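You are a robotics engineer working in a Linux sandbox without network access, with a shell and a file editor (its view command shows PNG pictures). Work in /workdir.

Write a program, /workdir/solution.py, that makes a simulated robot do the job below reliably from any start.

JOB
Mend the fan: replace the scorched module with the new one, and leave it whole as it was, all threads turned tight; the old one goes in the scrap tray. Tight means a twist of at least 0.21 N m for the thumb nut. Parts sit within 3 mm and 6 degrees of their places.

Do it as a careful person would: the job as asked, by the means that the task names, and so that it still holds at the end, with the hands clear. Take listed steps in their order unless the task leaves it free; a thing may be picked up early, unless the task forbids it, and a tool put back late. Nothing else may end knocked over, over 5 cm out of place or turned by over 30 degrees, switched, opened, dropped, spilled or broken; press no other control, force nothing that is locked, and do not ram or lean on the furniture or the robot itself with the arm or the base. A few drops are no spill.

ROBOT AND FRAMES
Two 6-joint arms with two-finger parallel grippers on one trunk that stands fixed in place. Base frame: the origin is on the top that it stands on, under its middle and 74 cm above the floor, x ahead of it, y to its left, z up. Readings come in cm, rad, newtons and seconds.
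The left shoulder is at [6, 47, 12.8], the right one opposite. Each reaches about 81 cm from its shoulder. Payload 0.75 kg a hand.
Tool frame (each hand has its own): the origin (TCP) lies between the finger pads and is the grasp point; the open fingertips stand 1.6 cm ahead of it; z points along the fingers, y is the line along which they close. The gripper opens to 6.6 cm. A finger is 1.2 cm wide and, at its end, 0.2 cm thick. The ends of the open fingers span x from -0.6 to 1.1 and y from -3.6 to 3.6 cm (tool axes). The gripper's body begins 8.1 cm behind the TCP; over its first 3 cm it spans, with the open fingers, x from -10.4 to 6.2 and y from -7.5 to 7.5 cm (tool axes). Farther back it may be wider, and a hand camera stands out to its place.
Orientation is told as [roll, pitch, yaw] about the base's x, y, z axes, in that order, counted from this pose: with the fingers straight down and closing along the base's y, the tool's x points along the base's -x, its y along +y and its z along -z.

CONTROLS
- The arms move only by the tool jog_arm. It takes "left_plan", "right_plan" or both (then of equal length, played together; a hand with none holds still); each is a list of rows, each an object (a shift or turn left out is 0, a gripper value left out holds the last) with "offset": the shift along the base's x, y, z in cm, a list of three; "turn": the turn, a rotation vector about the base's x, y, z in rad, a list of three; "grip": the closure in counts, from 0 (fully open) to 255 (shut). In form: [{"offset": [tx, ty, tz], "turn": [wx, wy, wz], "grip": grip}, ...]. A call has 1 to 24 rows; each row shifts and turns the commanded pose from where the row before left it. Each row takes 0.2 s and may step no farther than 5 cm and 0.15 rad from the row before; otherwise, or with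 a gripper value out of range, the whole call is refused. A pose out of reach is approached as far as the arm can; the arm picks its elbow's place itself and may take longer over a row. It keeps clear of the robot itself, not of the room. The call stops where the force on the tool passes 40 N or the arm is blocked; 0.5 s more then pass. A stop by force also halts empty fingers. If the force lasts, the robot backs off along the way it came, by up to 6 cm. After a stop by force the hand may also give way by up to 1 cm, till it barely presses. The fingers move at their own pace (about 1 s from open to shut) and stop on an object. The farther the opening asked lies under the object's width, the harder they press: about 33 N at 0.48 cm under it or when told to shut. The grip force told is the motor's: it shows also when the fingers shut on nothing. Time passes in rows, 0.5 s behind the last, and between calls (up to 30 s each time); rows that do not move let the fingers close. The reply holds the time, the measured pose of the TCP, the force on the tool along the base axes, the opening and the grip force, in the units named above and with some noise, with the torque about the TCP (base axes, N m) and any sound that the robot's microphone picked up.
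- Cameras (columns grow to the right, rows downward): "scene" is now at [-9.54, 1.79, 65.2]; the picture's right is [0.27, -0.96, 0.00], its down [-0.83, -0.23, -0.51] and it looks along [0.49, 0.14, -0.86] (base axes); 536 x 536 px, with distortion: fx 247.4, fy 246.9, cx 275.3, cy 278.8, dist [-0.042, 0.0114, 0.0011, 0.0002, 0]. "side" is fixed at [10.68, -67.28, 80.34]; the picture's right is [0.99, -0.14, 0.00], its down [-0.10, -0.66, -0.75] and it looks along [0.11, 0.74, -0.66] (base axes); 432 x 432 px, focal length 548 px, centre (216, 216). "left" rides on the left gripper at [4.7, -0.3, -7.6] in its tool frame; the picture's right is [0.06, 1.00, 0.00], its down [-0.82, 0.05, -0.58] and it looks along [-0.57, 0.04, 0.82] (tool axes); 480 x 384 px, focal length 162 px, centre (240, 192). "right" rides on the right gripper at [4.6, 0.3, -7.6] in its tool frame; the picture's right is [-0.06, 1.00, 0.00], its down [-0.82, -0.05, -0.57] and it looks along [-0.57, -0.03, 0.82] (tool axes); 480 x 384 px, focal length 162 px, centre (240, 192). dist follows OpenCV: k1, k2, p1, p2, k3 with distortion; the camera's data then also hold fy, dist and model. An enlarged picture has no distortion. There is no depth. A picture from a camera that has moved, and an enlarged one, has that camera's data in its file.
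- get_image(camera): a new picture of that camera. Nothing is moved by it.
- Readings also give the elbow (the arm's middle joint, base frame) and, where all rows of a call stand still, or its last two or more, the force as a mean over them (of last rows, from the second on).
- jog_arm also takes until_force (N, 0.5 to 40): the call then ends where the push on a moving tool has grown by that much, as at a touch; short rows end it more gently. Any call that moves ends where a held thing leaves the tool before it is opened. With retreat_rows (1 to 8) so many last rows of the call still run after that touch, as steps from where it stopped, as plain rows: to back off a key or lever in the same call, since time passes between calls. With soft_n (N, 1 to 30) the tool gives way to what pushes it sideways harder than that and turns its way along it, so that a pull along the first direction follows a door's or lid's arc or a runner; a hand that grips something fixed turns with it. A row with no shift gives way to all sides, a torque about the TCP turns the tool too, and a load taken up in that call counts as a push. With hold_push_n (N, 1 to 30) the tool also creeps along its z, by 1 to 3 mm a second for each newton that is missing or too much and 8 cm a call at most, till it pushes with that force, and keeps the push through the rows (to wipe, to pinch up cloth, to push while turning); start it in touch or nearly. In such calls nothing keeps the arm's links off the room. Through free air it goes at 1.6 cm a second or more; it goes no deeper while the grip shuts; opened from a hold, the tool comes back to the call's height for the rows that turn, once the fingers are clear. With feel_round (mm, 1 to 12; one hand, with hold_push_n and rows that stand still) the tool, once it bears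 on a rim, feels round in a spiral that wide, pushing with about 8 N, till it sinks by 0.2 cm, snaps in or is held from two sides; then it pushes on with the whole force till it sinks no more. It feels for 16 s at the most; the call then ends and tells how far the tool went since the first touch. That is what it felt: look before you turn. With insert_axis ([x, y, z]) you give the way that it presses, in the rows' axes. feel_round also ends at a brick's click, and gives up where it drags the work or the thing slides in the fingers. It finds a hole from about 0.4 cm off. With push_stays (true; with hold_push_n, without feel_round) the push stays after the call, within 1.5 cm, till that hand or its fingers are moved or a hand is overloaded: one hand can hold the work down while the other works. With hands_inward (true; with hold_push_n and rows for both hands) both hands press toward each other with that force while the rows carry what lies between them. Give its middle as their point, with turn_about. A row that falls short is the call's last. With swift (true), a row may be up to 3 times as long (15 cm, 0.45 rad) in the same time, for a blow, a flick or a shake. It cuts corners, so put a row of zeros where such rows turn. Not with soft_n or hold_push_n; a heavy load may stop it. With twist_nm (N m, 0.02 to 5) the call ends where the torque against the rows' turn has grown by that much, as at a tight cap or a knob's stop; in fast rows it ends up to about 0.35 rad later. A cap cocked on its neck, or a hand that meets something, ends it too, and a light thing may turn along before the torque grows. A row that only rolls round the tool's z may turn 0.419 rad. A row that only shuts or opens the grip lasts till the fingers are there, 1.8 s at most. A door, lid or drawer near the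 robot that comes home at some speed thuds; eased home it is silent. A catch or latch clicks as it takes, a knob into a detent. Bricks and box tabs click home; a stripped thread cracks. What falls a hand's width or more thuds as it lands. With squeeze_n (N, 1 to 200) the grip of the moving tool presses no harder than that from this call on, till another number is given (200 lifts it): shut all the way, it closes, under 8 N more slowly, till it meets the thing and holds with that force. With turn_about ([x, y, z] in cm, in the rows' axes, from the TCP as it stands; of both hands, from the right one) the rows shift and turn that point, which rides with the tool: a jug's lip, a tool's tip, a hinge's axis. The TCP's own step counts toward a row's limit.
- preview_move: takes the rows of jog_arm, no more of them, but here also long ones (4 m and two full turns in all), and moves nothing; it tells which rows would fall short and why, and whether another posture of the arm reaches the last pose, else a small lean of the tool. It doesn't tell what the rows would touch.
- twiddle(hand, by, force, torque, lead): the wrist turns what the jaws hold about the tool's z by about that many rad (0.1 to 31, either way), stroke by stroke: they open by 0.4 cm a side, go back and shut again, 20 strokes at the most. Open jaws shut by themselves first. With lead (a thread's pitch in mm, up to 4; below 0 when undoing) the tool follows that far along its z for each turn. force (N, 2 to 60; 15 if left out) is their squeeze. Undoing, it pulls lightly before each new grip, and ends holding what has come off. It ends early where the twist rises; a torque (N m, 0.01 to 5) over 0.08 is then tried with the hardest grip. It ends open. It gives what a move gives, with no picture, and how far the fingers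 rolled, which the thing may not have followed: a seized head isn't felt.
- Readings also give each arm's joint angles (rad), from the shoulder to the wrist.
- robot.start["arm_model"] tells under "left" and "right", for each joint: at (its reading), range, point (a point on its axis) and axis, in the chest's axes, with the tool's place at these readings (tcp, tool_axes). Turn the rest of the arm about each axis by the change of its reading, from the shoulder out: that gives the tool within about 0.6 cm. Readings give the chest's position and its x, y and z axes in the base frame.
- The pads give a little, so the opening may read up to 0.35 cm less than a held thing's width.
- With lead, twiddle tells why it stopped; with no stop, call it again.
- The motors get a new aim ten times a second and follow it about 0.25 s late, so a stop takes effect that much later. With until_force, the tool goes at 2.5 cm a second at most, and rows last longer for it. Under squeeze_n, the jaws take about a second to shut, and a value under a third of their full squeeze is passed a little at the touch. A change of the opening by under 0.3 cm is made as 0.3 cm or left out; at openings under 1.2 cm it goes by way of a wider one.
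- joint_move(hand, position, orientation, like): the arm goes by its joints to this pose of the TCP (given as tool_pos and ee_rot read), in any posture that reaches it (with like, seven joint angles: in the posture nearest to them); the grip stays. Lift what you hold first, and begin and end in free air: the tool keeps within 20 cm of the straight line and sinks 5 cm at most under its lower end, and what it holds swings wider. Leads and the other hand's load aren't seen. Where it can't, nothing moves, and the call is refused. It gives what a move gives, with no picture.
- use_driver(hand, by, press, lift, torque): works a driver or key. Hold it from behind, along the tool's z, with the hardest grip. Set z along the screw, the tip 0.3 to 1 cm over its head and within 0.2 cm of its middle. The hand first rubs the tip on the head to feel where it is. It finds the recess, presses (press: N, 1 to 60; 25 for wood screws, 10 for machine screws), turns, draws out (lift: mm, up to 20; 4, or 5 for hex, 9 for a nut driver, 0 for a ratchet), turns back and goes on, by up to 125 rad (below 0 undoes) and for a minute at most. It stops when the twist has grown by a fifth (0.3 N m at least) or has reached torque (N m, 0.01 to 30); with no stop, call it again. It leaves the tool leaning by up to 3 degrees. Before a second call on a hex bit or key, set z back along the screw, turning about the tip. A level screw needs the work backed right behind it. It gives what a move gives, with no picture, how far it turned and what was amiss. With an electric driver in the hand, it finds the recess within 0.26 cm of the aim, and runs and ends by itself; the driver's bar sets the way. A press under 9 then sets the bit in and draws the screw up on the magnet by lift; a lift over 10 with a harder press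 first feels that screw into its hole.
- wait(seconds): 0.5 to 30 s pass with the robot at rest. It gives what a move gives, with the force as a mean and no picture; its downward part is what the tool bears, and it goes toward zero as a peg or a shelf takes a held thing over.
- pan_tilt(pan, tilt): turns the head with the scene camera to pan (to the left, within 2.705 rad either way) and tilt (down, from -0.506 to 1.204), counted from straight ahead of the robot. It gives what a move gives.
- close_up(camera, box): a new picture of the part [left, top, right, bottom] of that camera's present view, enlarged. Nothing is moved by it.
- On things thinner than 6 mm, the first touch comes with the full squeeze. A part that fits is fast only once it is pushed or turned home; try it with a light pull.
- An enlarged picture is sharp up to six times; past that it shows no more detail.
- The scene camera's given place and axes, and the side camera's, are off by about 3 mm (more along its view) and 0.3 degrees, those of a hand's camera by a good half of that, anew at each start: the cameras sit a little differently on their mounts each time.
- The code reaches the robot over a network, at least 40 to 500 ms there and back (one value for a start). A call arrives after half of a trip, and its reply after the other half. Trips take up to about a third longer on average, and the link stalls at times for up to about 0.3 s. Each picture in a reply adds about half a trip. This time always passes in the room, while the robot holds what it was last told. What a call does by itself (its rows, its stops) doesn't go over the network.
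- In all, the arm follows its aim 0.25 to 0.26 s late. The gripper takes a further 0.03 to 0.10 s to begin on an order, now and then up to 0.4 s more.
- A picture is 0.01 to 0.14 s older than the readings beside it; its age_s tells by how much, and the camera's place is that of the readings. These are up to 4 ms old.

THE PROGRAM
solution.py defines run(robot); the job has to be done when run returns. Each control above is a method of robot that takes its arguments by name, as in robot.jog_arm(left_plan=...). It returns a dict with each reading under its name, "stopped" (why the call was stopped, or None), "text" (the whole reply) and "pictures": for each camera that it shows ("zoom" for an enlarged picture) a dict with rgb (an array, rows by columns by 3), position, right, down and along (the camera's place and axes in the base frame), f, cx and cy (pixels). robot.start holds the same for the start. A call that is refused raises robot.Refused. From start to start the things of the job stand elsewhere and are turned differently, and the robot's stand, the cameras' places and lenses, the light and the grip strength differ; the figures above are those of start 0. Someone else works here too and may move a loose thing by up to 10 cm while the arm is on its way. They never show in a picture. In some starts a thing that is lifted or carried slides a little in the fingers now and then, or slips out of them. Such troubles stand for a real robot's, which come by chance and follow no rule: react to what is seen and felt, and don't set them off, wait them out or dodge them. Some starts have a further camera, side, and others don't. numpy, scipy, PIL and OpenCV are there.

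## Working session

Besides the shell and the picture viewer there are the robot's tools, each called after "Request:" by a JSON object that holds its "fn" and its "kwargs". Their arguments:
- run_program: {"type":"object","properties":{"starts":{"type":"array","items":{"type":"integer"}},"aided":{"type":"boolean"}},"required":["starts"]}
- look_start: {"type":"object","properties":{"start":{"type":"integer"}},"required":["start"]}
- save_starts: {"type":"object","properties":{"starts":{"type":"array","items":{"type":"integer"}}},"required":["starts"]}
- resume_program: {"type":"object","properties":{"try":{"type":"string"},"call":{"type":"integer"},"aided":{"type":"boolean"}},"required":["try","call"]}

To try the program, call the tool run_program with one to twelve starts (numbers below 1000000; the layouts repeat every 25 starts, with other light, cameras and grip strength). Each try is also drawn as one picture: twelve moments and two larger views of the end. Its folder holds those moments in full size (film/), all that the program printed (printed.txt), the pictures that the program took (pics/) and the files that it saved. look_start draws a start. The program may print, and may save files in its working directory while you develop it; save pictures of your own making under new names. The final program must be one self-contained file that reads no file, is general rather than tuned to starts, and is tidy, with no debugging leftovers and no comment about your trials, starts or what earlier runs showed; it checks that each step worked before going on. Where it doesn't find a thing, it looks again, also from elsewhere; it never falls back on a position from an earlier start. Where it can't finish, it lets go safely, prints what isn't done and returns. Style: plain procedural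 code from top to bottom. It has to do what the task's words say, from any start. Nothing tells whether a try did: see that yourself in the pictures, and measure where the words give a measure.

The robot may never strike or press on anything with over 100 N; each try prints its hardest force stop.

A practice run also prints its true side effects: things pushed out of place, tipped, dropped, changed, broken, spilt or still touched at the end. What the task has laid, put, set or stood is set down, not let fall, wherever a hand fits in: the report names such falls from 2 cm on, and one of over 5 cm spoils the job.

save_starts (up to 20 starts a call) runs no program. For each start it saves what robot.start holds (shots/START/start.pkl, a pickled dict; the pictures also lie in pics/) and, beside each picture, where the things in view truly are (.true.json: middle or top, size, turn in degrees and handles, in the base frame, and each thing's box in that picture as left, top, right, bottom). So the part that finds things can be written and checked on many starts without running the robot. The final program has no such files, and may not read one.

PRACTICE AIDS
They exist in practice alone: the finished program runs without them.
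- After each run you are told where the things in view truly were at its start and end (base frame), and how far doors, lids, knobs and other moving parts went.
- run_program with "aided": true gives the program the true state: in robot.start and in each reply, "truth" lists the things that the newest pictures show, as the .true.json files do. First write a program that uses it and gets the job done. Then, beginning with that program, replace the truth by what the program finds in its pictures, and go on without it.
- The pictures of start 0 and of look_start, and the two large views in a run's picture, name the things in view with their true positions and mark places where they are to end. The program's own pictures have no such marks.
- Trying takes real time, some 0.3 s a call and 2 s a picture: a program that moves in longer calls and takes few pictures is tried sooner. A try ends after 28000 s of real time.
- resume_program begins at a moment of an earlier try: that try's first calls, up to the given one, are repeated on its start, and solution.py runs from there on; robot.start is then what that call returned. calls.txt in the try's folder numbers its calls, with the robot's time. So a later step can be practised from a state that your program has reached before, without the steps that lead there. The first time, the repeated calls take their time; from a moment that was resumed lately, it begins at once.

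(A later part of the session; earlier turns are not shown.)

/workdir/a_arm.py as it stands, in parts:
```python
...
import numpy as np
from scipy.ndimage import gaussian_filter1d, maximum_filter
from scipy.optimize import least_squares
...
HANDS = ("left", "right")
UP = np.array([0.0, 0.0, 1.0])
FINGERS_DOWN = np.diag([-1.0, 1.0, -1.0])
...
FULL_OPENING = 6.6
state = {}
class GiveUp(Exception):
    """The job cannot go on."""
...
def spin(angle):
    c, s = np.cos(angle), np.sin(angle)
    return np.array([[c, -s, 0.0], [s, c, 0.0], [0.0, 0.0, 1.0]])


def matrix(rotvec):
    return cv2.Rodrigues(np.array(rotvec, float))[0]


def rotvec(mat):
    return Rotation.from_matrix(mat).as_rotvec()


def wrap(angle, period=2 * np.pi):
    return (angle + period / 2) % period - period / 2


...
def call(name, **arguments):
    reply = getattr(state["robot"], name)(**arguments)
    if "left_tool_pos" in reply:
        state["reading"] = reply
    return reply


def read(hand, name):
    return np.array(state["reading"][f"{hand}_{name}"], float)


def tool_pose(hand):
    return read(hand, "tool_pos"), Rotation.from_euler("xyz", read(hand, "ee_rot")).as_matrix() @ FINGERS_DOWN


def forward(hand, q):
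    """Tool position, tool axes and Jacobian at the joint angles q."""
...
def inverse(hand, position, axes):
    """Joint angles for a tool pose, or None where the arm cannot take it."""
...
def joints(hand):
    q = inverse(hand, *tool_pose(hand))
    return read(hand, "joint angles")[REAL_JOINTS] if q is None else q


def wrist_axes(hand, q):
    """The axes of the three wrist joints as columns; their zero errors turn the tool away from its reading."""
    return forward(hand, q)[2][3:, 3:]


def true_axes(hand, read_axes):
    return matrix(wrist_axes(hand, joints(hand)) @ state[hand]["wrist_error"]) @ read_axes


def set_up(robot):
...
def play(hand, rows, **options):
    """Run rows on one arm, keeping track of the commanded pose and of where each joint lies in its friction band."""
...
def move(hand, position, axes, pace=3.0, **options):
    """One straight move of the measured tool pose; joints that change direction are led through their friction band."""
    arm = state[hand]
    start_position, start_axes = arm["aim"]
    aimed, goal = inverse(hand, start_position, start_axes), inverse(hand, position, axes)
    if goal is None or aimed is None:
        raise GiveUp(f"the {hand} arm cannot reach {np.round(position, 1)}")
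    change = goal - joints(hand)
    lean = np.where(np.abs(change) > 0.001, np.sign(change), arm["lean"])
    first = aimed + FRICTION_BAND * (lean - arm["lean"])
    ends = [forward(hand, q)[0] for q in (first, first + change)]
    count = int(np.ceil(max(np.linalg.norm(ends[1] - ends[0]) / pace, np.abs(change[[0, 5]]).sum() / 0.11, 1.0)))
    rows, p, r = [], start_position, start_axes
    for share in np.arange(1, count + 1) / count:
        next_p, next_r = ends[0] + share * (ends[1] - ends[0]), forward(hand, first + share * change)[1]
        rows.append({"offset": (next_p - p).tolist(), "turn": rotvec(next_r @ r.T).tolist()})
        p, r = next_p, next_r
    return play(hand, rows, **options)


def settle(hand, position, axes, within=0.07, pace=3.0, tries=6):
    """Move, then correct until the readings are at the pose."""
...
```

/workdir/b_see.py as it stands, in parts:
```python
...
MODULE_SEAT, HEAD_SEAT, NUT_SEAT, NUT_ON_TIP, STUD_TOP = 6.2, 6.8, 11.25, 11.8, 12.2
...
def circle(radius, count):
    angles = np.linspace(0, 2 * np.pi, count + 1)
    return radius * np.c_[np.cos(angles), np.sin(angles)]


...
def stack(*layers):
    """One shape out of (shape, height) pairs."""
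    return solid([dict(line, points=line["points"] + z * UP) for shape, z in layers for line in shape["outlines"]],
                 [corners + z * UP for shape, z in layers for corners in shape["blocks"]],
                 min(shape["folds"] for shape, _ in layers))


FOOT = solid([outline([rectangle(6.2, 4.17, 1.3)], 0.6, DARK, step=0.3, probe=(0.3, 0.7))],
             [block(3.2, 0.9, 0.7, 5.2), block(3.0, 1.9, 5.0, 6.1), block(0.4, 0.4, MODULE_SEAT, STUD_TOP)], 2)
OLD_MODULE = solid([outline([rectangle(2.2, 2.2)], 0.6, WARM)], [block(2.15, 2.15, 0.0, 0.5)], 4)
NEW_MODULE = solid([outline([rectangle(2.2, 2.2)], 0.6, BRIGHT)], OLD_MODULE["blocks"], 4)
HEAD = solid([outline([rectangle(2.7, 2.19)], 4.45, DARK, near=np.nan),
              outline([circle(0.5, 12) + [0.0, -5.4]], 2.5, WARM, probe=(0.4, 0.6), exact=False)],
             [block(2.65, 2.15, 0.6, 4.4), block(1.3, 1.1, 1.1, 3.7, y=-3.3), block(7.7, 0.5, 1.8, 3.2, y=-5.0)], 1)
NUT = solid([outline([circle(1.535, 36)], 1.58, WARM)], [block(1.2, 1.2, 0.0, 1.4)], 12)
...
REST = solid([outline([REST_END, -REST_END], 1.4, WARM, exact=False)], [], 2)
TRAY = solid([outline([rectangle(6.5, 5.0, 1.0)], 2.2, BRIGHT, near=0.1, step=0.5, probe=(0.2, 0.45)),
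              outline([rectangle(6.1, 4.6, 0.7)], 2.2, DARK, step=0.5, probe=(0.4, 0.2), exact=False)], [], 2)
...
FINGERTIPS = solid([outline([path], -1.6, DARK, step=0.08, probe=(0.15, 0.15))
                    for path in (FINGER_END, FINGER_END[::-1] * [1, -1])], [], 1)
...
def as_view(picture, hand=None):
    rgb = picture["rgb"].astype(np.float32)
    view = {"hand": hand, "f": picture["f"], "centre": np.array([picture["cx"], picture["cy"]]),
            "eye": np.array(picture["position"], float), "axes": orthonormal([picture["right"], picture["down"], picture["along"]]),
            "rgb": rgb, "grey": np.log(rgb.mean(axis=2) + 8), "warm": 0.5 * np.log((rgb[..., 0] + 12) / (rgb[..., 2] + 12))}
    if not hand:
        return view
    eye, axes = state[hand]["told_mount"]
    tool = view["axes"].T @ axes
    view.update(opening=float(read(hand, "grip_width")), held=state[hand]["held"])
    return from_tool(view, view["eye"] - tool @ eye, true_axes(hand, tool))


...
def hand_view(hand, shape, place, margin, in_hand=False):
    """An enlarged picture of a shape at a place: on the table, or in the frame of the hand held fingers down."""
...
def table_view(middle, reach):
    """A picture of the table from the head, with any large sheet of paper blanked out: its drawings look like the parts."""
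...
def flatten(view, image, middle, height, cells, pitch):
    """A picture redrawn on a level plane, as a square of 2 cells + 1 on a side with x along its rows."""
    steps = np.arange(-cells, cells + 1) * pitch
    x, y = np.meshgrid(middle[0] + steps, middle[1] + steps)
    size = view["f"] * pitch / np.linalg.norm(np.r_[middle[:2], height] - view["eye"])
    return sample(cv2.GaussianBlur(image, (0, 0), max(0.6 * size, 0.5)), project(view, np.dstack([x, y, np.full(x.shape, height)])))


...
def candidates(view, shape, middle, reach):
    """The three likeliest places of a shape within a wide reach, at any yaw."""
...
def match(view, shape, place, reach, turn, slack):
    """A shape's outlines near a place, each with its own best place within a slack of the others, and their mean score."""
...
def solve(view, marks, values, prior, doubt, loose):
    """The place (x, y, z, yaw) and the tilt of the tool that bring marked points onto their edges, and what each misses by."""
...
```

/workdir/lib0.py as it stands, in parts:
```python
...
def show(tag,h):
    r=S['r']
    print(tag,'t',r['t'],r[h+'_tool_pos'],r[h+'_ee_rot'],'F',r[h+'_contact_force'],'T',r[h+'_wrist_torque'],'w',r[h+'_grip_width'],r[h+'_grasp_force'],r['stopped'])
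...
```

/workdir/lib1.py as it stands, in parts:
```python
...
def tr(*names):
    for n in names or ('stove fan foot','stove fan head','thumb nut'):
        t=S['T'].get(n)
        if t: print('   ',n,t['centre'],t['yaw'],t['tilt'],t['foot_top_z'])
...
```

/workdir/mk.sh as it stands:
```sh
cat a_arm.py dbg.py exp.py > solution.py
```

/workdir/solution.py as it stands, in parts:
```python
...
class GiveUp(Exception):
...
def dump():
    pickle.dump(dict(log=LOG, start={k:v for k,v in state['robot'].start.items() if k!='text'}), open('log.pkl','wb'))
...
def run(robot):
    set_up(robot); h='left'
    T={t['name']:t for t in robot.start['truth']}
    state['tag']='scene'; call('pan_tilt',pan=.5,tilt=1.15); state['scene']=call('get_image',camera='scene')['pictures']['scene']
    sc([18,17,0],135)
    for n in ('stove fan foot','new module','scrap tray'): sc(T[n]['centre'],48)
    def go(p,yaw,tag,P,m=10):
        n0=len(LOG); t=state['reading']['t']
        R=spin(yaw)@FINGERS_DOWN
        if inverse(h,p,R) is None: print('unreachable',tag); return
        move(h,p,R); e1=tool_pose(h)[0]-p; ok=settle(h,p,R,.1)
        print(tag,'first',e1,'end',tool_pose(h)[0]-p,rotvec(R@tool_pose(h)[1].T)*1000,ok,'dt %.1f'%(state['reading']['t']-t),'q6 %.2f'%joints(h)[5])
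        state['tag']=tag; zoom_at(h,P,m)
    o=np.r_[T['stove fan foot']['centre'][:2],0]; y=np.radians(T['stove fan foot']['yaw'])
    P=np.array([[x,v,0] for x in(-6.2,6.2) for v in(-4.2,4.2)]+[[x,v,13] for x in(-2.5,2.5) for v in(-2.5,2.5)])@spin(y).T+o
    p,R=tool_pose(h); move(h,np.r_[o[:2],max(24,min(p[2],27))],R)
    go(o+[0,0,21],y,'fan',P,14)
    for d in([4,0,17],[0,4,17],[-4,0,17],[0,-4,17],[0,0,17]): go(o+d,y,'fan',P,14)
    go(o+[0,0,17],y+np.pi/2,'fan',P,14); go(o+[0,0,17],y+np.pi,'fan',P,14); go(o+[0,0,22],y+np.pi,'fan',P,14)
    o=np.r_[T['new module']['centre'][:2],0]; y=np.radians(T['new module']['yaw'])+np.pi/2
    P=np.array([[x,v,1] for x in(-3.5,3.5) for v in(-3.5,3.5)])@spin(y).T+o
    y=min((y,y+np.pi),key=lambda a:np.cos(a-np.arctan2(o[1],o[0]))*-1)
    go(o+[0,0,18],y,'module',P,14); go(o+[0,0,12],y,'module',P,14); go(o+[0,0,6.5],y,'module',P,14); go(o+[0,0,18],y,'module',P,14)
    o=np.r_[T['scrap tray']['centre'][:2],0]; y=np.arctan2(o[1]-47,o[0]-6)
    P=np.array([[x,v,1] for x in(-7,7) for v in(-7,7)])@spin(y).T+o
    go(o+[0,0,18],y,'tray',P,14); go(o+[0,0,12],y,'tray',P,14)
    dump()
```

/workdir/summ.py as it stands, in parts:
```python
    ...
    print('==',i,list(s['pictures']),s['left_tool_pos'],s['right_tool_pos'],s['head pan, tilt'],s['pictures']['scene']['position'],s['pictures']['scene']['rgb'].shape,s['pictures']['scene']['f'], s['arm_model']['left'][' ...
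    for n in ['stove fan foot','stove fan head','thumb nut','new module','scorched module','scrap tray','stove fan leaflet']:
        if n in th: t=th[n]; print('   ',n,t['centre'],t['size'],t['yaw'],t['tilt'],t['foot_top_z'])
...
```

View /workdir/v/m.png

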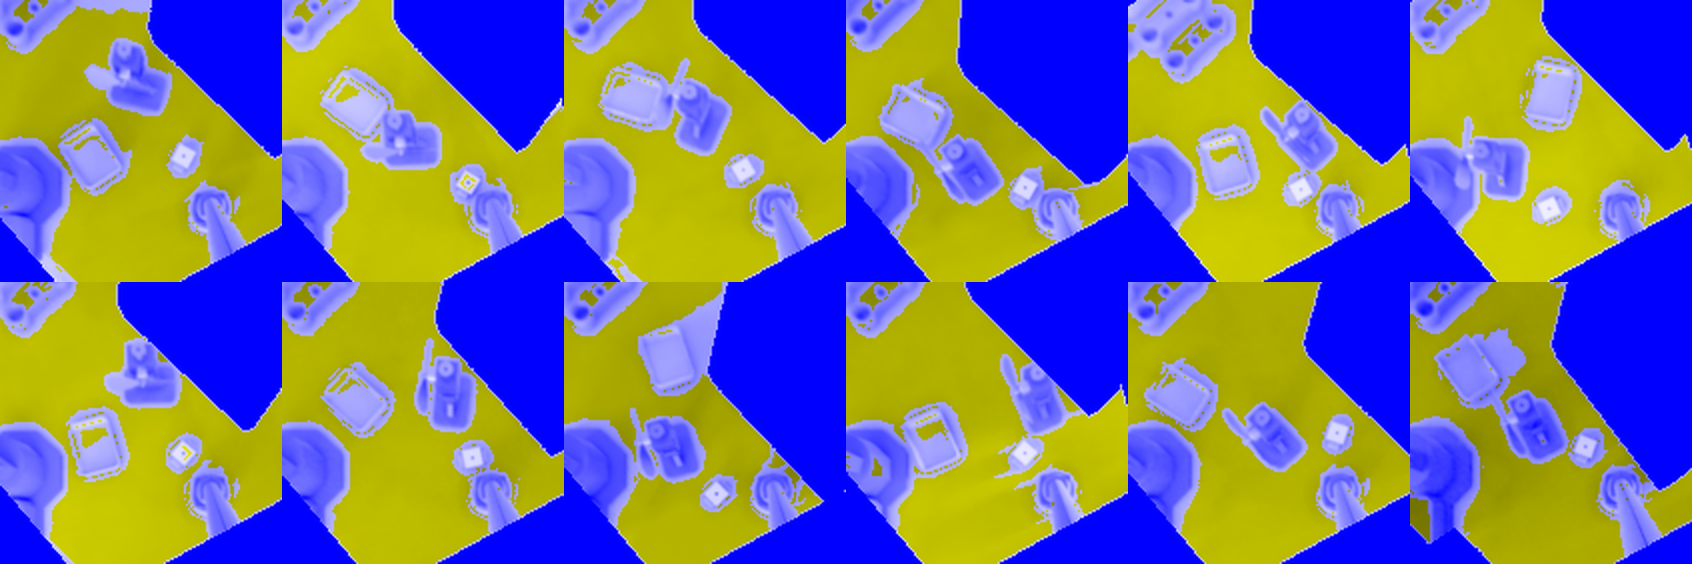

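```bash
cd /workdir && df -h . | tail -1 && cat > c_job.py <<'E'


# ---------------------------------------------------------------- moving about

TRAVEL_HEIGHT, REST_HEIGHT = 18.5, 31.0
ROLL_LIMIT = 2.9


def from_shoulder(hand, point):
    """The distance and the direction of a point from a shoulder, seen from above."""
    way = point[..., :2] - state[hand]["points"][0, :2]
    return np.linalg.norm(way, axis=-1), np.arctan2(way[..., 1], way[..., 0])


def nearest_hand(point):
    return min(HANDS, key=lambda hand: from_shoulder(hand, point)[0])


def highest(hand, position, axes):
    """The position, lowered as far as needed for the arm to reach it with some ease."""
    beyond = spin(from_shoulder(hand, position)[1])[:, 0] * 0.5
    for sink in np.arange(0.0, position[2], 0.5):
        if inverse(hand, position + beyond + (0.8 - sink) * UP, axes) is not None:
            return position - sink * UP
    raise GiveUp(f"the {hand} arm cannot reach {np.round(position, 1)}")


def pose_for(hand, place, hold, rise=0.0):
    """The pose to ask for so that what lies at `hold` in the hand comes to `rise` over a place."""
    turn = spin(place[3] - hold[3])
    position = place[:3] + rise * UP - turn @ hold[:3]
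    wanted = axes = turn @ matrix([*hold[4:], 0.0]) @ FINGERS_DOWN
    for _ in range(3):
        q = inverse(hand, highest(hand, position, axes), axes)
        axes = matrix(-wrist_axes(hand, q) @ state[hand]["wrist_error"]) @ wanted
    return position, axes


def travel(hand, position, axes, within=0.06):
    """Go to a pose; unless it is close by, the way leads over everything on the table."""
    here, here_axes = tool_pose(hand)
    if np.hypot(*(position - here)[:2]) > 1.2 or np.linalg.norm(rotvec(axes @ here_axes.T)) > 0.3:
        height = max(TRAVEL_HEIGHT, here[2], position[2])
        if height > here[2] + 0.5:
            move(hand, highest(hand, np.r_[here[:2], height], here_axes), here_axes)
        move(hand, highest(hand, np.r_[position[:2], height], axes), axes)
    settle(hand, highest(hand, position, axes), axes, within)


def clear_off(hand):
    """Raise a hand and take it to its side, out of the head's view."""
    position, axes = tool_pose(hand)
    rest = np.r_[state[hand]["points"][0, :2] * [1.0, 0.92] + [24.0, 0.0], REST_HEIGHT]
    if np.linalg.norm(position - rest) < 9.0:
        return
    position = np.r_[position[:2], max(position[2], REST_HEIGHT)]
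    if inverse(hand, position + 2 * UP, axes) is None:
        travel(hand, np.r_[position[:2], max(TRAVEL_HEIGHT, read(hand, "tool_pos")[2])], axes, 1.0)
        position, axes, _ = forward(hand, joints(hand) - [0.0, 0.22, 0.0, 0.0, 0.0, 0.0])
    move(hand, position, axes)
    move(hand, rest + max(position[2] - REST_HEIGHT, 0.0) * UP, FINGERS_DOWN)


def ease(hand, offset):
    """Take back a part of the command that the arm, being blocked, has not followed."""
    lean = state[hand]["lean"]
    play(hand, [{"offset": offset.tolist()}])
    state[hand]["lean"] = lean


def slide(hand, position, axes, step):
    """Go straight up or down to a pose in small steps, until something is in the way. Returns the height still missing."""
    missed = []
    for _ in range(60):
        z = read(hand, "tool_pos")[2]
        way = np.clip(position[2] - z, -step, step)
        if abs(way) < 0.1 or len(missed) == 2:
            break
        move(hand, np.r_[position[:2], z + way], axes)
        short = z + way - read(hand, "tool_pos")[2]
        missed = missed + [short] if short / way > 0.6 else []
    if missed:
        ease(hand, -sum(missed) * UP)
    return abs(position[2] - read(hand, "tool_pos")[2])


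def set_grip(hand, opening):
    play(hand, [{"grip": int(255 * (1 - min(opening / FULL_OPENING, 1)))}])
    return float(read(hand, "grip_width"))


def roll(hand, angle, step, **options):
    """Turn the tool about its own axis, counter-clockwise as seen from above."""
    count = int(np.ceil(abs(angle) / step))
    return play(hand, [{"turn": (state[hand]["aim"][1][:, 2] * -angle / count).tolist()}] * count, **options)


# ---------------------------------------------------------------- finding things

WORK_AREAS = np.array([[18.0, 17.0, 0.0], [22.0, -15.0, 0.0], [35.0, 30.0, 0.0], [5.0, 30.0, 0.0]])


def new_site(name, shape, score, place=None):
    """A thing on the table: its look, the contrast score that it has to reach, and its place (x, y, z, yaw)."""
    return {"name": name, "shape": shape, "score": score, "place": place}


def find(site):
    """Look for a thing with the head's camera: around its last place, then all over the table."""
    for hand in HANDS:
        clear_off(hand)
    shape, last = site["shape"], site["place"]
    areas = [(middle, 30.0) for middle in WORK_AREAS]
    for middle, reach in areas if last is None else [(np.r_[last[:2], 0.0], 13.0)] + areas:
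        view = table_view(middle, max(reach, 24.0) + 4.0)
        _, places, score = max((match(view, shape, place, 0.6, 0.1, 0.0) for place in candidates(view, shape, middle, reach)),
                               key=lambda found: found[2])
        if score > site["score"]:
            site["place"] = places[0]
            if last is not None:
                site["place"][3] = last[3] + wrap(places[0][3] - last[3], 2 * np.pi / shape["folds"])
            return
    raise GiveUp(f"the {site['name']} is not to be seen")


def observe(hand, site, reach, lean=0.002):
    """Measure a thing with a hand's camera. Returns its place and the tilt of the tool, or None if it is not there."""
    view = hand_view(hand, site["shape"], site["place"], reach + 1.2)
    values, score, share = fit(view, site["shape"], np.r_[site["place"], 0.0, 0.0], np.array([5.0, 5.0, 0.5, 0.3, lean, lean]),
                               reach, 0.1 + 0.06 * reach, 0.4 + 7 * lean)
    return values if score > min(site["score"], 0.5) and share > 0.4 else None


def easiest_hold(hand, site, holds):
    """Of several ways to stand over a site, the one that keeps the wrist in its range and its bulky side off the stud and the post."""
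    def cost(hold):
        yaw = site["place"][3] - hold[3]
        twist = abs(wrap(yaw - from_shoulder(hand, site["place"])[1]))
        bulk = site["place"][:2] + 4.0 * spin(yaw)[:2, 0]
        tall = [np.zeros(2)] + ([] if site is state["fan"] else [state["fan"]["place"][:2]])
        return 100 * (twist > ROLL_LIMIT) + twist + sum(max(0.0, 9.5 - np.linalg.norm(bulk - point)) for point in tall)

    return min(holds, key=cost)


def line_up(hand, site, holds, rises, lean=0.002):
    """Come down over a site, correcting by the hand's camera at each of the heights; it is sought anew if it has gone."""
    level = 0
    for _ in range(14):
        hold = easiest_hold(hand, site, holds)
        travel(hand, *pose_for(hand, site["place"], hold, rises[level]), 0.06 if level == len(rises) - 1 else 0.15)
        values = observe(hand, site, 1.0 if level else 3.0, lean)
        shift = np.inf if values is None else np.hypot(*(values[:2] - site["place"][:2]))
        if values is not None:
            site["place"] = values[:4]
        elif level == 0:
            find(site)
        if shift > 0.7:
            level = 0
        elif level < len(rises) - 1:
            level += 1
        else:
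            return hold, values
    raise GiveUp(f"the hand does not come into line with the {site['name']}")


def free_spot(hand, body):
    """A place on the bare table for a part, given as discs (x, y, radius), turned so that its -y faces the shoulder."""
    for other in HANDS:
        clear_off(other)
    fan, pitch, cells = state["fan"]["place"], 0.5, 80
    middle = np.r_[fan[:2] + state[hand]["points"][0, :2], 0.0] / 2
    view = table_view(middle, cells * pitch)
    grey, warm = (flatten(view, view[channel], middle, 0.0, cells, pitch) for channel in ("grey", "warm"))
    bare = (np.hypot(*np.gradient(grey)) + np.hypot(*np.gradient(warm)) < 0.06) & (np.abs(grey - np.nanmedian(grey)) < 0.6) \
        & (np.abs(warm - np.nanmedian(warm)) < 0.1)
    room, headroom = (distance_transform_edt(np.pad(mask, 1))[1:-1, 1:-1] * pitch for mask in (bare, np.isfinite(grey)))
    spots = middle[:2] + np.dstack(np.meshgrid(*[np.arange(-cells, cells + 1) * pitch] * 2))
    reach, direction = from_shoulder(hand, spots)
    to_fan = np.linalg.norm(spots - fan[:2], axis=2)
    margins = [headroom - 9, reach - 21, 50 - reach, to_fan - 14, np.linalg.norm(spots, axis=2) - 16]
    for x, y, radius in body:
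        shift = (x + 1j * y) * np.exp(1j * (direction - np.pi / 2)) / pitch
        rows, columns = np.indices(room.shape)
        margins.append(map_coordinates(room, [rows + shift.imag, columns + shift.real], order=1) - radius)
    margin = np.min(margins, axis=0)
    best = np.unravel_index(np.argmax(np.minimum(margin, 2.5) - 0.03 * to_fan), margin.shape)
    if margin[best] < 0:
        raise GiveUp("there is no room on the table to put a part down")
    return np.r_[spots[best], 0.0, direction[best] - np.pi / 2]


# ---------------------------------------------------------------- calibration

def empty_hold(height, turn):
    """Where a thing lies in the hand when the grasp point is at a height over it and the hand is turned against it."""
    return np.array([0.0, 0.0, -height, -turn, 0.0, 0.0])


def calibrate(hand, fan):
    """Find how the camera sits on the hand, from the fingertips, and how the hand leans, from the upright fan."""
    arm, height = state[hand], TRAVEL_HEIGHT
    for turn in (0.0, 0.7, -0.7, 1.4, -1.4, 2.1):
        place = np.r_[fan["place"][:3], from_shoulder(hand, fan["place"])[1]]
        travel(hand, *pose_for(hand, place, empty_hold(height + 1.5, turn)), 0.5)
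        view = dict(hand_view(hand, FINGERTIPS, np.zeros(4), 0.9, in_hand=True), hand=None)
        values, _, share = fit(view, FINGERTIPS, np.zeros(6), np.array([0.3, 0.3, 0.3, 0.01, 1.0, 1.0]), 0.7, 0.0, 0.13)
        if share > 0.85:
            arm["mount"] = (arm["mount"][0] - FINGERS_DOWN @ values[:3], arm["mount"][1])
            break
    _, values = line_up(hand, fan, [empty_hold(height + 1.5, turn) for turn in (0.0, np.pi)], [0.0], lean=0.1)
    arm["wrist_error"] += np.linalg.solve(wrist_axes(hand, joints(hand)), [*values[4:], 0.0])
    for _ in range(3):
        rolls, readings = [], []
        for turn in (0.0, np.pi / 2, np.pi):
            hold, values = line_up(hand, fan, [empty_hold(height - 1.5, turn + aside) for aside in (0.0, -0.5, 0.5)], [0.0], lean=0.02)
            rolls.append([1.0, np.exp(1j * (values[3] - hold[3]))])
            readings.append([complex(*values[:2]), complex(*values[4:])])
        (steady, turning), rest = np.linalg.lstsq(rolls, readings, rcond=None)[:2]
        if rest[0] < 0.15 ** 2 and rest[1] < 0.012 ** 2 and abs(turning[0]) < 0.3:
            break
    else:
        raise GiveUp("the views of the fan do not agree")
    arm["wrist_error"] += np.linalg.solve(wrist_axes(hand, joints(hand)), [steady[1].real, steady[1].imag, 0.0])
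    turn = FINGERS_DOWN @ matrix([turning[1].real, turning[1].imag, 0.0]) @ FINGERS_DOWN
    arm["mount"] = (turn @ arm["mount"][0] - FINGERS_DOWN @ [turning[0].real, turning[0].imag, 0.0], arm["mount"][1] @ turn.T)
    fan["place"][:2] = steady[0].real, steady[0].imag


# ---------------------------------------------------------------- handling parts

def new_part(name, shape, width, grasp_height, turns, body):
    """A loose part: its width between the fingers, the height and the turns at which it is gripped, the room that it needs."""
    return {"name": name, "shape": shape, "width": width, "grasp_height": grasp_height, "turns": turns, "body": body}


def check_hold(hand):
    """Measure where the held part lies in the hand."""
    part = state[hand]["held"]
    view = hand_view(hand, part["shape"], part["hold"], 1.0, in_hand=True)
    values, score, share = fit(view, part["shape"], part["hold"], np.array([0.5, 0.1, 0.5, 0.03, 0.003, 0.05]), 0.8, 0.0, 0.13)
    if share > 0.4:
        part["hold"] = values
    return share > 0.4


def take(hand, part, site, seat, lift):
    """Grip a part that lies at the height `seat` over its site, and raise it straight up."""
    for _ in range(3):
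        set_grip(hand, part["width"] + 1.8)
        holds = [empty_hold(seat + part["grasp_height"], turn) for turn in part["turns"]]
        hold, _ = line_up(hand, site, holds, [7.0, 2.6, 0.0])
        position, axes = pose_for(hand, site["place"], hold)
        settle(hand, position, axes)
        if abs(set_grip(hand, 0.0) - part["width"]) < 0.4:
            part["hold"] = hold + [0.0, 0.0, seat, 0.0, 0.0, 0.0]
            state[hand]["held"] = part
            slide(hand, position + lift * UP, axes, 0.5)
            return
    raise GiveUp(f"the {part['name']} cannot be gripped")


def let_go(hand):
    part, state[hand]["held"] = state[hand]["held"], None
    set_grip(hand, part["width"] + 1.6)


def set_down(hand, place):
    """Lower the held part at a place until it rests there, and let go. Returns where it lies."""
    part = state[hand]["held"]
    travel(hand, *pose_for(hand, place, part["hold"], 3.0), 0.2)
    check_hold(hand)
    position, axes = pose_for(hand, place, part["hold"])
    slide(hand, position + 0.9 * UP, axes, 0.6)
    short = slide(hand, position - 1.2 * UP, axes, 0.25)
    let_go(hand)
    slide(hand, read(hand, "tool_pos") + 3.0 * UP, axes, 1.0)
    return place + [0.0, 0.0, short - 1.2, 0.0]


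def put_on_stud(hand, fan, seat, turns):
    """Lower the held part over the stud's tip, trying all round if it does not go on, and let go of it on its seat."""
    part = state[hand]["held"]
    rings = [(0.0, 1), (0.17, 6), (0.34, 11)]
    for aside in np.vstack([circle(radius, count)[:-1] for radius, count in rings]):
        if not aside.any():
            line_up(hand, fan, [part["hold"] - [0, 0, STUD_TOP, turn, 0, 0] for turn in turns], [2.0])
        check_hold(hand)
        holds = [part["hold"] - [0, 0, STUD_TOP, turn, 0, 0] for turn in turns]
        hold, _ = line_up(hand, fan, holds, [2.0, 0.5] if False else [0.5])
        tip, axes = pose_for(hand, fan["place"] + [*aside, 0.0, 0.0], hold)
        settle(hand, tip + 0.5 * UP, axes, 0.04)
        depth = STUD_TOP - seat
        if slide(hand, tip - min(depth, 0.8) * UP, axes, 0.2) < min(depth, 0.8) / 2:
            slide(hand, tip - max(depth - 0.6, 0.0) * UP, axes, 0.4) if depth > 1 else None
            if slide(hand, tip - (depth + 0.5) * UP, axes, 0.2) < 0.8:
                let_go(hand)
                return
        slide(hand, tip + 0.5 * UP, axes, 0.4)
    raise GiveUp(f"the {part['name']} does not go onto the stud")


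# ---------------------------------------------------------------- the thumb nut

FLAT = np.pi / 6
STROKE = 10 * FLAT
RISE_PER_STROKE = 0.1 * STROKE / (2 * np.pi)


def fan_with(*layers):
    return stack((FOOT, 0.0), *layers)


def grip_nut(hand, fan, nut, height, twist, flats):
    """Shut the fingers on the nut's flats, with the wrist twisted about so far; `flats` is their turn against the fan."""
    fan["shape"] = fan_with((HEAD, HEAD_SEAT), (NUT, height))
    set_grip(hand, nut["width"] + 1.3)
    for _ in range(3):
        turn = from_shoulder(hand, fan["place"])[1] + twist - fan["place"][3]
        turn -= wrap(turn - flats, FLAT)
        hold = empty_hold(height + nut["grasp_height"], turn)
        position, axes = pose_for(hand, fan["place"], hold)
        near = np.linalg.norm(position - read(hand, "tool_pos")) < 1.0
        if near:
            roll(hand, inverse(hand, position, axes)[5] - joints(hand)[5] + 1e-6, 0.41)
        line_up(hand, fan, [hold], [0.0] if near else [2.6, 0.0])
        settle(hand, *pose_for(hand, fan["place"], hold), 0.04)
        if abs(set_grip(hand, 0.0) - nut["width"]) < 0.4:
            return
        set_grip(hand, FULL_OPENING)
    raise GiveUp("the thumb nut cannot be gripped")


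def turn_pressed(hand, angle, step, depth, **options):
    """Turn the gripped nut while pressing the fan onto the table. Returns whether the turn was stopped."""
    position, axes = tool_pose(hand)
    move(hand, position - depth * UP, axes)
    stopped = roll(hand, angle, step, **options)["stopped"]
    if not stopped:
        ease(hand, (read(hand, "tool_pos")[2] - position[2] + depth) * UP)
    return bool(stopped)


def unscrew(hand, fan, nut):
    """Undo the nut until a light pull takes it off without raising the fan."""
    for stroke in range(16):
        height = min(NUT_SEAT + stroke * RISE_PER_STROKE, NUT_ON_TIP)
        grip_nut(hand, fan, nut, height, -STROKE / 2, 0.0)
        if stroke == 0:
            turn_pressed(hand, 2 * FLAT, 0.08, 0.5)
        roll(hand, STROKE - 2 * FLAT * (stroke == 0), 0.41)
        if height < NUT_ON_TIP:
            continue
        position, axes = tool_pose(hand)
        nut["hold"] = empty_hold(nut["grasp_height"], 0.0)
        state[hand]["held"] = nut
        slide(hand, position + 0.8 * UP, axes, 0.3)
        fan["shape"] = fan_with((HEAD, HEAD_SEAT))
        values = observe(hand, fan, 1.0)
        if values is not None and values[2] < fan["place"][2] + 0.35:
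            return
        slide(hand, position, axes, 0.3)
        let_go(hand)
    raise GiveUp("the thumb nut does not come off")


def screw_down(hand, fan, nut):
    """Run the nut down until it bears, then tighten it with a measured twist."""
    height, flats = NUT_ON_TIP, wrap(-nut["hold"][3] * 0, FLAT)
    for _ in range(16):
        grip_nut(hand, fan, nut, height, STROKE / 2, flats)
        before = joints(hand)[5]
        bears = turn_pressed(hand, -STROKE, 0.11, 0.3, twist_nm=0.1)
        turned = joints(hand)[5] - before
        height, flats = max(height + RISE_PER_STROKE * turned / STROKE, NUT_SEAT), flats + turned
        if bears:
            grip_nut(hand, fan, nut, height, 0.3, flats)
            before = joints(hand)[5]
            tight = turn_pressed(hand, -0.6, 0.025, 0.6, twist_nm=0.28)
            flats += joints(hand)[5] - before
            if tight:
                set_grip(hand, nut["width"] + 2.0)
                return
    raise GiveUp("the thumb nut does not get tight")


# ---------------------------------------------------------------- the job

def mend():
    nut = new_part("thumb nut", NUT, 2.95, 2.1, np.arange(12) * FLAT, [(0.0, 0.0, 4.5)])
    head = new_part("fan head", HEAD, 5.35, 4.0, [np.pi / 2], [(0.0, 0.0, 5.5)] + [(x, -5.0, 2.8) for x in (-6.5, -3, 0, 3, 6.5)])
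    old = new_part("scorched module", OLD_MODULE, 4.35, 1.25, [0.0, np.pi], [(0.0, 0.0, 5.0)])
    new = new_part("new module", NEW_MODULE, 4.35, 1.25, [np.pi / 2, -np.pi / 2], [(0.0, 0.0, 5.0)])
    fan = state["fan"] = new_site("fan", fan_with((HEAD, HEAD_SEAT), (NUT, NUT_SEAT)), 0.62)
    rest = new_site("new module", stack((NEW_MODULE, 1.4), (REST, 0.0)), 0.65)
    tray = new_site("scrap tray", TRAY, 0.37)
    for site in (fan, rest, tray):
        find(site)
    hand = nearest_hand(fan["place"] + 0.1 * tray["place"])
    calibrate(hand, fan)

    unscrew(hand, fan, nut)
    nut_site = new_site("thumb nut", NUT, 0.6, set_down(hand, free_spot(hand, nut["body"])))

    take(hand, head, fan, HEAD_SEAT, STUD_TOP - HEAD_SEAT + 0.8)
    fan["shape"] = fan_with((OLD_MODULE, MODULE_SEAT))
    head_site = new_site("fan head", HEAD, 0.6, set_down(hand, free_spot(hand, head["body"])))

    take(hand, old, fan, MODULE_SEAT, STUD_TOP - MODULE_SEAT + 0.8)
    fan["shape"] = fan_with()
    check_hold(hand)
    hold, _ = line_up(hand, tray, [old["hold"] - [0, 0, 0, turn, 0, 0] for turn in (np.pi / 2, -np.pi / 2)], [12.0])
    set_down(hand, tray["place"] + [0.0, 0.0, 0.7, old["hold"][3] - hold[3]])

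    take(hand, new, rest, 1.4, 1.5)
    put_on_stud(hand, fan, MODULE_SEAT, np.array([0.0, np.pi]) + new["hold"][3])
    fan["shape"] = fan_with((NEW_MODULE, MODULE_SEAT))

    take(hand, head, head_site, 0.0, 1.5)
    put_on_stud(hand, fan, HEAD_SEAT, [0.0])
    fan["shape"] = fan_with((HEAD, HEAD_SEAT))

    take(hand, nut, nut_site, 0.0, 1.5)
    put_on_stud(hand, fan, NUT_ON_TIP, [nut["hold"][3], np.pi + nut["hold"][3]])
    screw_down(hand, fan, nut)


def run(robot):
    set_up(robot)
    try:
        mend()
    except GiveUp as reason:
        print(f"Not done: {reason}")
    for hand in HANDS:
        clear_off(hand)
E
sed -i 's/import gaussian_filter1d, maximum_filter/import distance_transform_edt, gaussian_filter1d, map_coordinates, maximum_filter/' a_arm.py
cat > dbg.py <<'E'


import pickle, time, os, traceback
np.set_printoptions(precision=2, suppress=True, linewidth=200)
TRUTH, FITS, D = {}, [], dict(n=0, depth=0)
OUT = open('trace.txt', 'w')
def say(*a):
    print(f"{D['n']:4d} {state['reading']['t']:6.1f}", ' ' * D['depth'], *a, file=OUT, flush=True)
def tru(*names):
    return ' '.join(f"{n.split()[-1] if 'module' not in n else n[:3]}={TRUTH[n].get('centre')}/{TRUTH[n].get('yaw')}" for n in names if n in TRUTH)
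ALL = ('stove fan foot', 'stove fan head', 'thumb nut', 'new module', 'scorched module')
_call = call
def call(name, **arguments):
    D['n'] += 1
    reply = _call(name, **arguments)
    for t in reply.get('truth') or []: TRUTH[t['name']] = t
    extra = [l for l in reply.get('text', '').split('\n') if not l.startswith(('left_', 'right_', 'chest', 'head pan', 't:'))]
    if reply.get('stopped'): say('STOP', name, reply['stopped'], '|', extra, read('left', 'contact_force'), read('left', 'wrist_torque'))
    elif name == 'jog_arm' and 'sound' in reply.get('text', ''): say('SOUND', extra)
    return reply
_fit = fit
def fit(view, shape, prior, doubt, *a):
    values, score, share = _fit(view, shape, prior, doubt, *a)
    d = values - prior
    say(f"fit#{len(FITS)} {len(shape['outlines'])} at", values[:3], f"d(mm) {d[:3]*10} dyaw {np.degrees(d[3]):.1f} tilt {np.degrees(values[4:])} sc {score:.2f} sh {share:.2f}")
    v = {k: x for k, x in view.items() if k not in ('rgb', 'grey', 'warm')}
    if v.get('held'): v['held'] = dict(v['held'])
    FITS.append(dict(n=D['n'], view=v, shape=shape, prior=prior.copy(), doubt=doubt, args=a, values=values.copy(), score=score, share=share,
                     mount={h: state[h]['mount'] for h in HANDS}, truth=dict(TRUTH)))
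    return values, score, share
def _wrap(name, show=None, enter=True):
    f = globals()[name]
    def g(*a, **k):
        if enter: say('>', name, *[x['name'] for x in a if isinstance(x, dict) and 'name' in x])
        D['depth'] += 1
        try: r = f(*a, **k)
        finally: D['depth'] -= 1
        if show: say('<', name, show(r, *a))
        return r
    globals()[name] = g
def _pose(h): return f"tcp {read(h,'tool_pos')} F {read(h,'contact_force')} Tz {read(h,'wrist_torque')[2]}"
_wrap('find', lambda r, s: s['place'])
_wrap('free_spot', lambda r, *a: r, False)
_wrap('calibrate', lambda r, h, f: f"wrist {np.degrees(state[h]['wrist_error'])} mount {10*(state[h]['mount'][0]-state[h]['told_mount'][0])} {np.degrees(rotvec(state[h]['mount'][1].T@state[h]['told_mount'][1]))}")
_wrap('slide', lambda r, h, p, *a: f"left {r:.2f} side {10*(read(h,'tool_pos')-p)[:2]} " + _pose(h), False)
_wrap('set_grip', lambda r, h, o: f"{o:.1f} -> {r}", False)
_wrap('turn_pressed', lambda r, h, *a: f"{r} q6 {joints(h)[5]:.2f} " + _pose(h), False)
_wrap('grip_nut', lambda r, h, *a: _pose(h) + ' ' + tru('stove fan foot', 'thumb nut'), False)
_wrap('check_hold', None)
for _n in ('take', 'set_down', 'put_on_stud', 'unscrew', 'screw_down'): _wrap(_n, lambda r, *a: tru(*ALL))
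_run = run
def run(robot):
    try: _run(robot)
    except Exception: traceback.print_exc(); say(traceback.format_exc())
    say('END', tru(*ALL))
    pickle.dump(FITS, open('fits.pkl', 'wb'))
E
echo 'cat a_arm.py b_see.py c_job.py dbg.py > solution.py' > mk.sh; sh mk.sh; python -c "
import os,tempfile; s=open('/workdir/solution.py').read(); os.chdir(tempfile.mkdtemp()); exec(s)"
```

```text
/dev/vda        252G  1.9G   80G   3% /
```

Request:
{"fn": "run_program", "kwargs": {"starts": [0,16], "aided": true}}

```text
start 0: the program ran to its end; ended at 825 s after 686 calls; force stops 0; side effects: sf module is still touched; picture: runs/016_start0/film.png
truly, at the start (base frame, cm): stove fan foot middle [30.6, 17.6, 6.1], turned -104.0 degrees; new module middle [13.4, 6.2, 1.7], turned -118.0 degrees; stove fan head middle [28.9, 18.0, 9.0], turned -104.0 degrees; thumb nut middle [30.6, 17.6, 12.0], turned -104.0 degrees; scrap top [13.3, 28.8, 0.4], turned -146.0 degrees; left curio cabinet left door middle [50.7, -62.7, 26.0], turned to 0.0 degrees (shut 0.0, open 100.0); green swivel arm middle [49.1, 42.1, 1.2], turned -45.0 degrees; scrap tray middle [13.3, 28.8, 1.1], turned -146.0 degrees; stove fan leaflet middle [36.7, -8.6, 13.3], turned -134.0 degrees; blue swivel arm middle [55.5, 48.4, 1.2], turned -45.0 degrees; tower knob middle [48.7, 61.0, 1.2], turned -135.0 degrees
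truly, at the end (base frame, cm): stove fan foot middle [31.1, 17.7, 6.1], turned -85.0 degrees; new module middle [31.0, 43.0, 30.1], turned -91.0 degrees; stove fan head middle [32.5, 39.2, 2.2], turned -105.0 degrees; thumb nut middle [41.7, 31.6, 0.8], turned -76.0 degrees; scorched module middle [13.1, 28.7, 0.7], turned -56.0 degrees; scrap top [12.5, 28.3, 0.4], turned -146.0 degrees; left curio cabinet left door middle [50.7, -62.7, 26.0], turned to 0.0 degrees (shut 0.0, open 100.0); green swivel arm middle [49.1, 42.1, 1.2], turned -45.0 degrees; scrap tray middle [12.5, 28.3, 1.1], turned -146.0 degrees; tower knob middle [48.7, 61.0, 1.2], turned -135.0 degrees; blue swivel arm middle [55.5, 48.4, 1.2], turned -45.0 degrees; stove fan leaflet middle [36.7, -8.6, 13.3], turned -134.0 degrees; dog biscuit middle [53.7, 65.1, 0.8], turned -135.0 degrees
truly, parts that move: left curio cabinet left door turns from 0 (shut) to 100 (open) degrees: 0 at the start, 0 to 0 on the way, 0 at the end
Not done: the hand does not come into line with the fan

start 16: the program ran to its end; ended at 1374 s after 861 calls; force stops 2, the hardest at 76 N; side effects: sf head is still touched; picture: runs/016_start16/film.png
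truly, at the start (base frame, cm): stove fan foot middle [11.0, 24.0, 6.1], turned -165.0 degrees; new module middle [0.0, 13.7, 1.7], turned -135.0 degrees; stove fan head middle [10.5, 25.7, 9.0], turned -165.0 degrees; thumb nut middle [11.0, 24.0, 12.0], turned -165.0 degrees; scrap top [33.7, 25.9, 0.4], turned -161.0 degrees; left curio cabinet left door middle [50.7, -62.7, 26.0], turned to 0.0 degrees (shut 0.0, open 100.0); scrap tray middle [33.7, 25.9, 1.1], turned -161.0 degrees; green swivel arm middle [49.1, 42.1, 1.2], turned -45.0 degrees; stove fan leaflet middle [21.2, -6.9, 13.3], turned -137.0 degrees
truly, at the end (base frame, cm): stove fan foot middle [-3.4, 25.6, 6.1], turned -58.0 degrees; new module middle [-3.4, 25.6, 6.5], turned -147.0 degrees; stove fan head middle [27.3, 43.3, 29.0], turned -90.0 degrees; thumb nut middle [29.0, 43.0, 31.9], turned -90.0 degrees; scorched module middle [33.0, 25.6, 0.7], turned -71.0 degrees; scrap top [33.0, 25.8, 0.4], turned -162.0 degrees; left curio cabinet left door middle [50.7, -62.7, 26.0], turned to 0.0 degrees (shut 0.0, open 100.0); scrap tray middle [33.0, 25.8, 1.1], turned -162.0 degrees; green swivel arm middle [49.1, 42.1, 1.2], turned -45.0 degrees; tower knob middle [48.7, 61.0, 1.2], turned -135.0 degrees; blue swivel arm middle [55.5, 48.4, 1.2], turned -45.0 degrees; stove fan leaflet middle [21.2, -6.9, 13.3], turned -137.0 degrees; dog biscuit middle [53.7, 65.1, 0.8], turned -135.0 degrees
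truly, parts that move: left curio cabinet left door turns from 0 (shut) to 100 (open) degrees: 0 at the start, 0 to 0 on the way, 0 at the end
Not done: the hand does not come into line with the thumb nut
```

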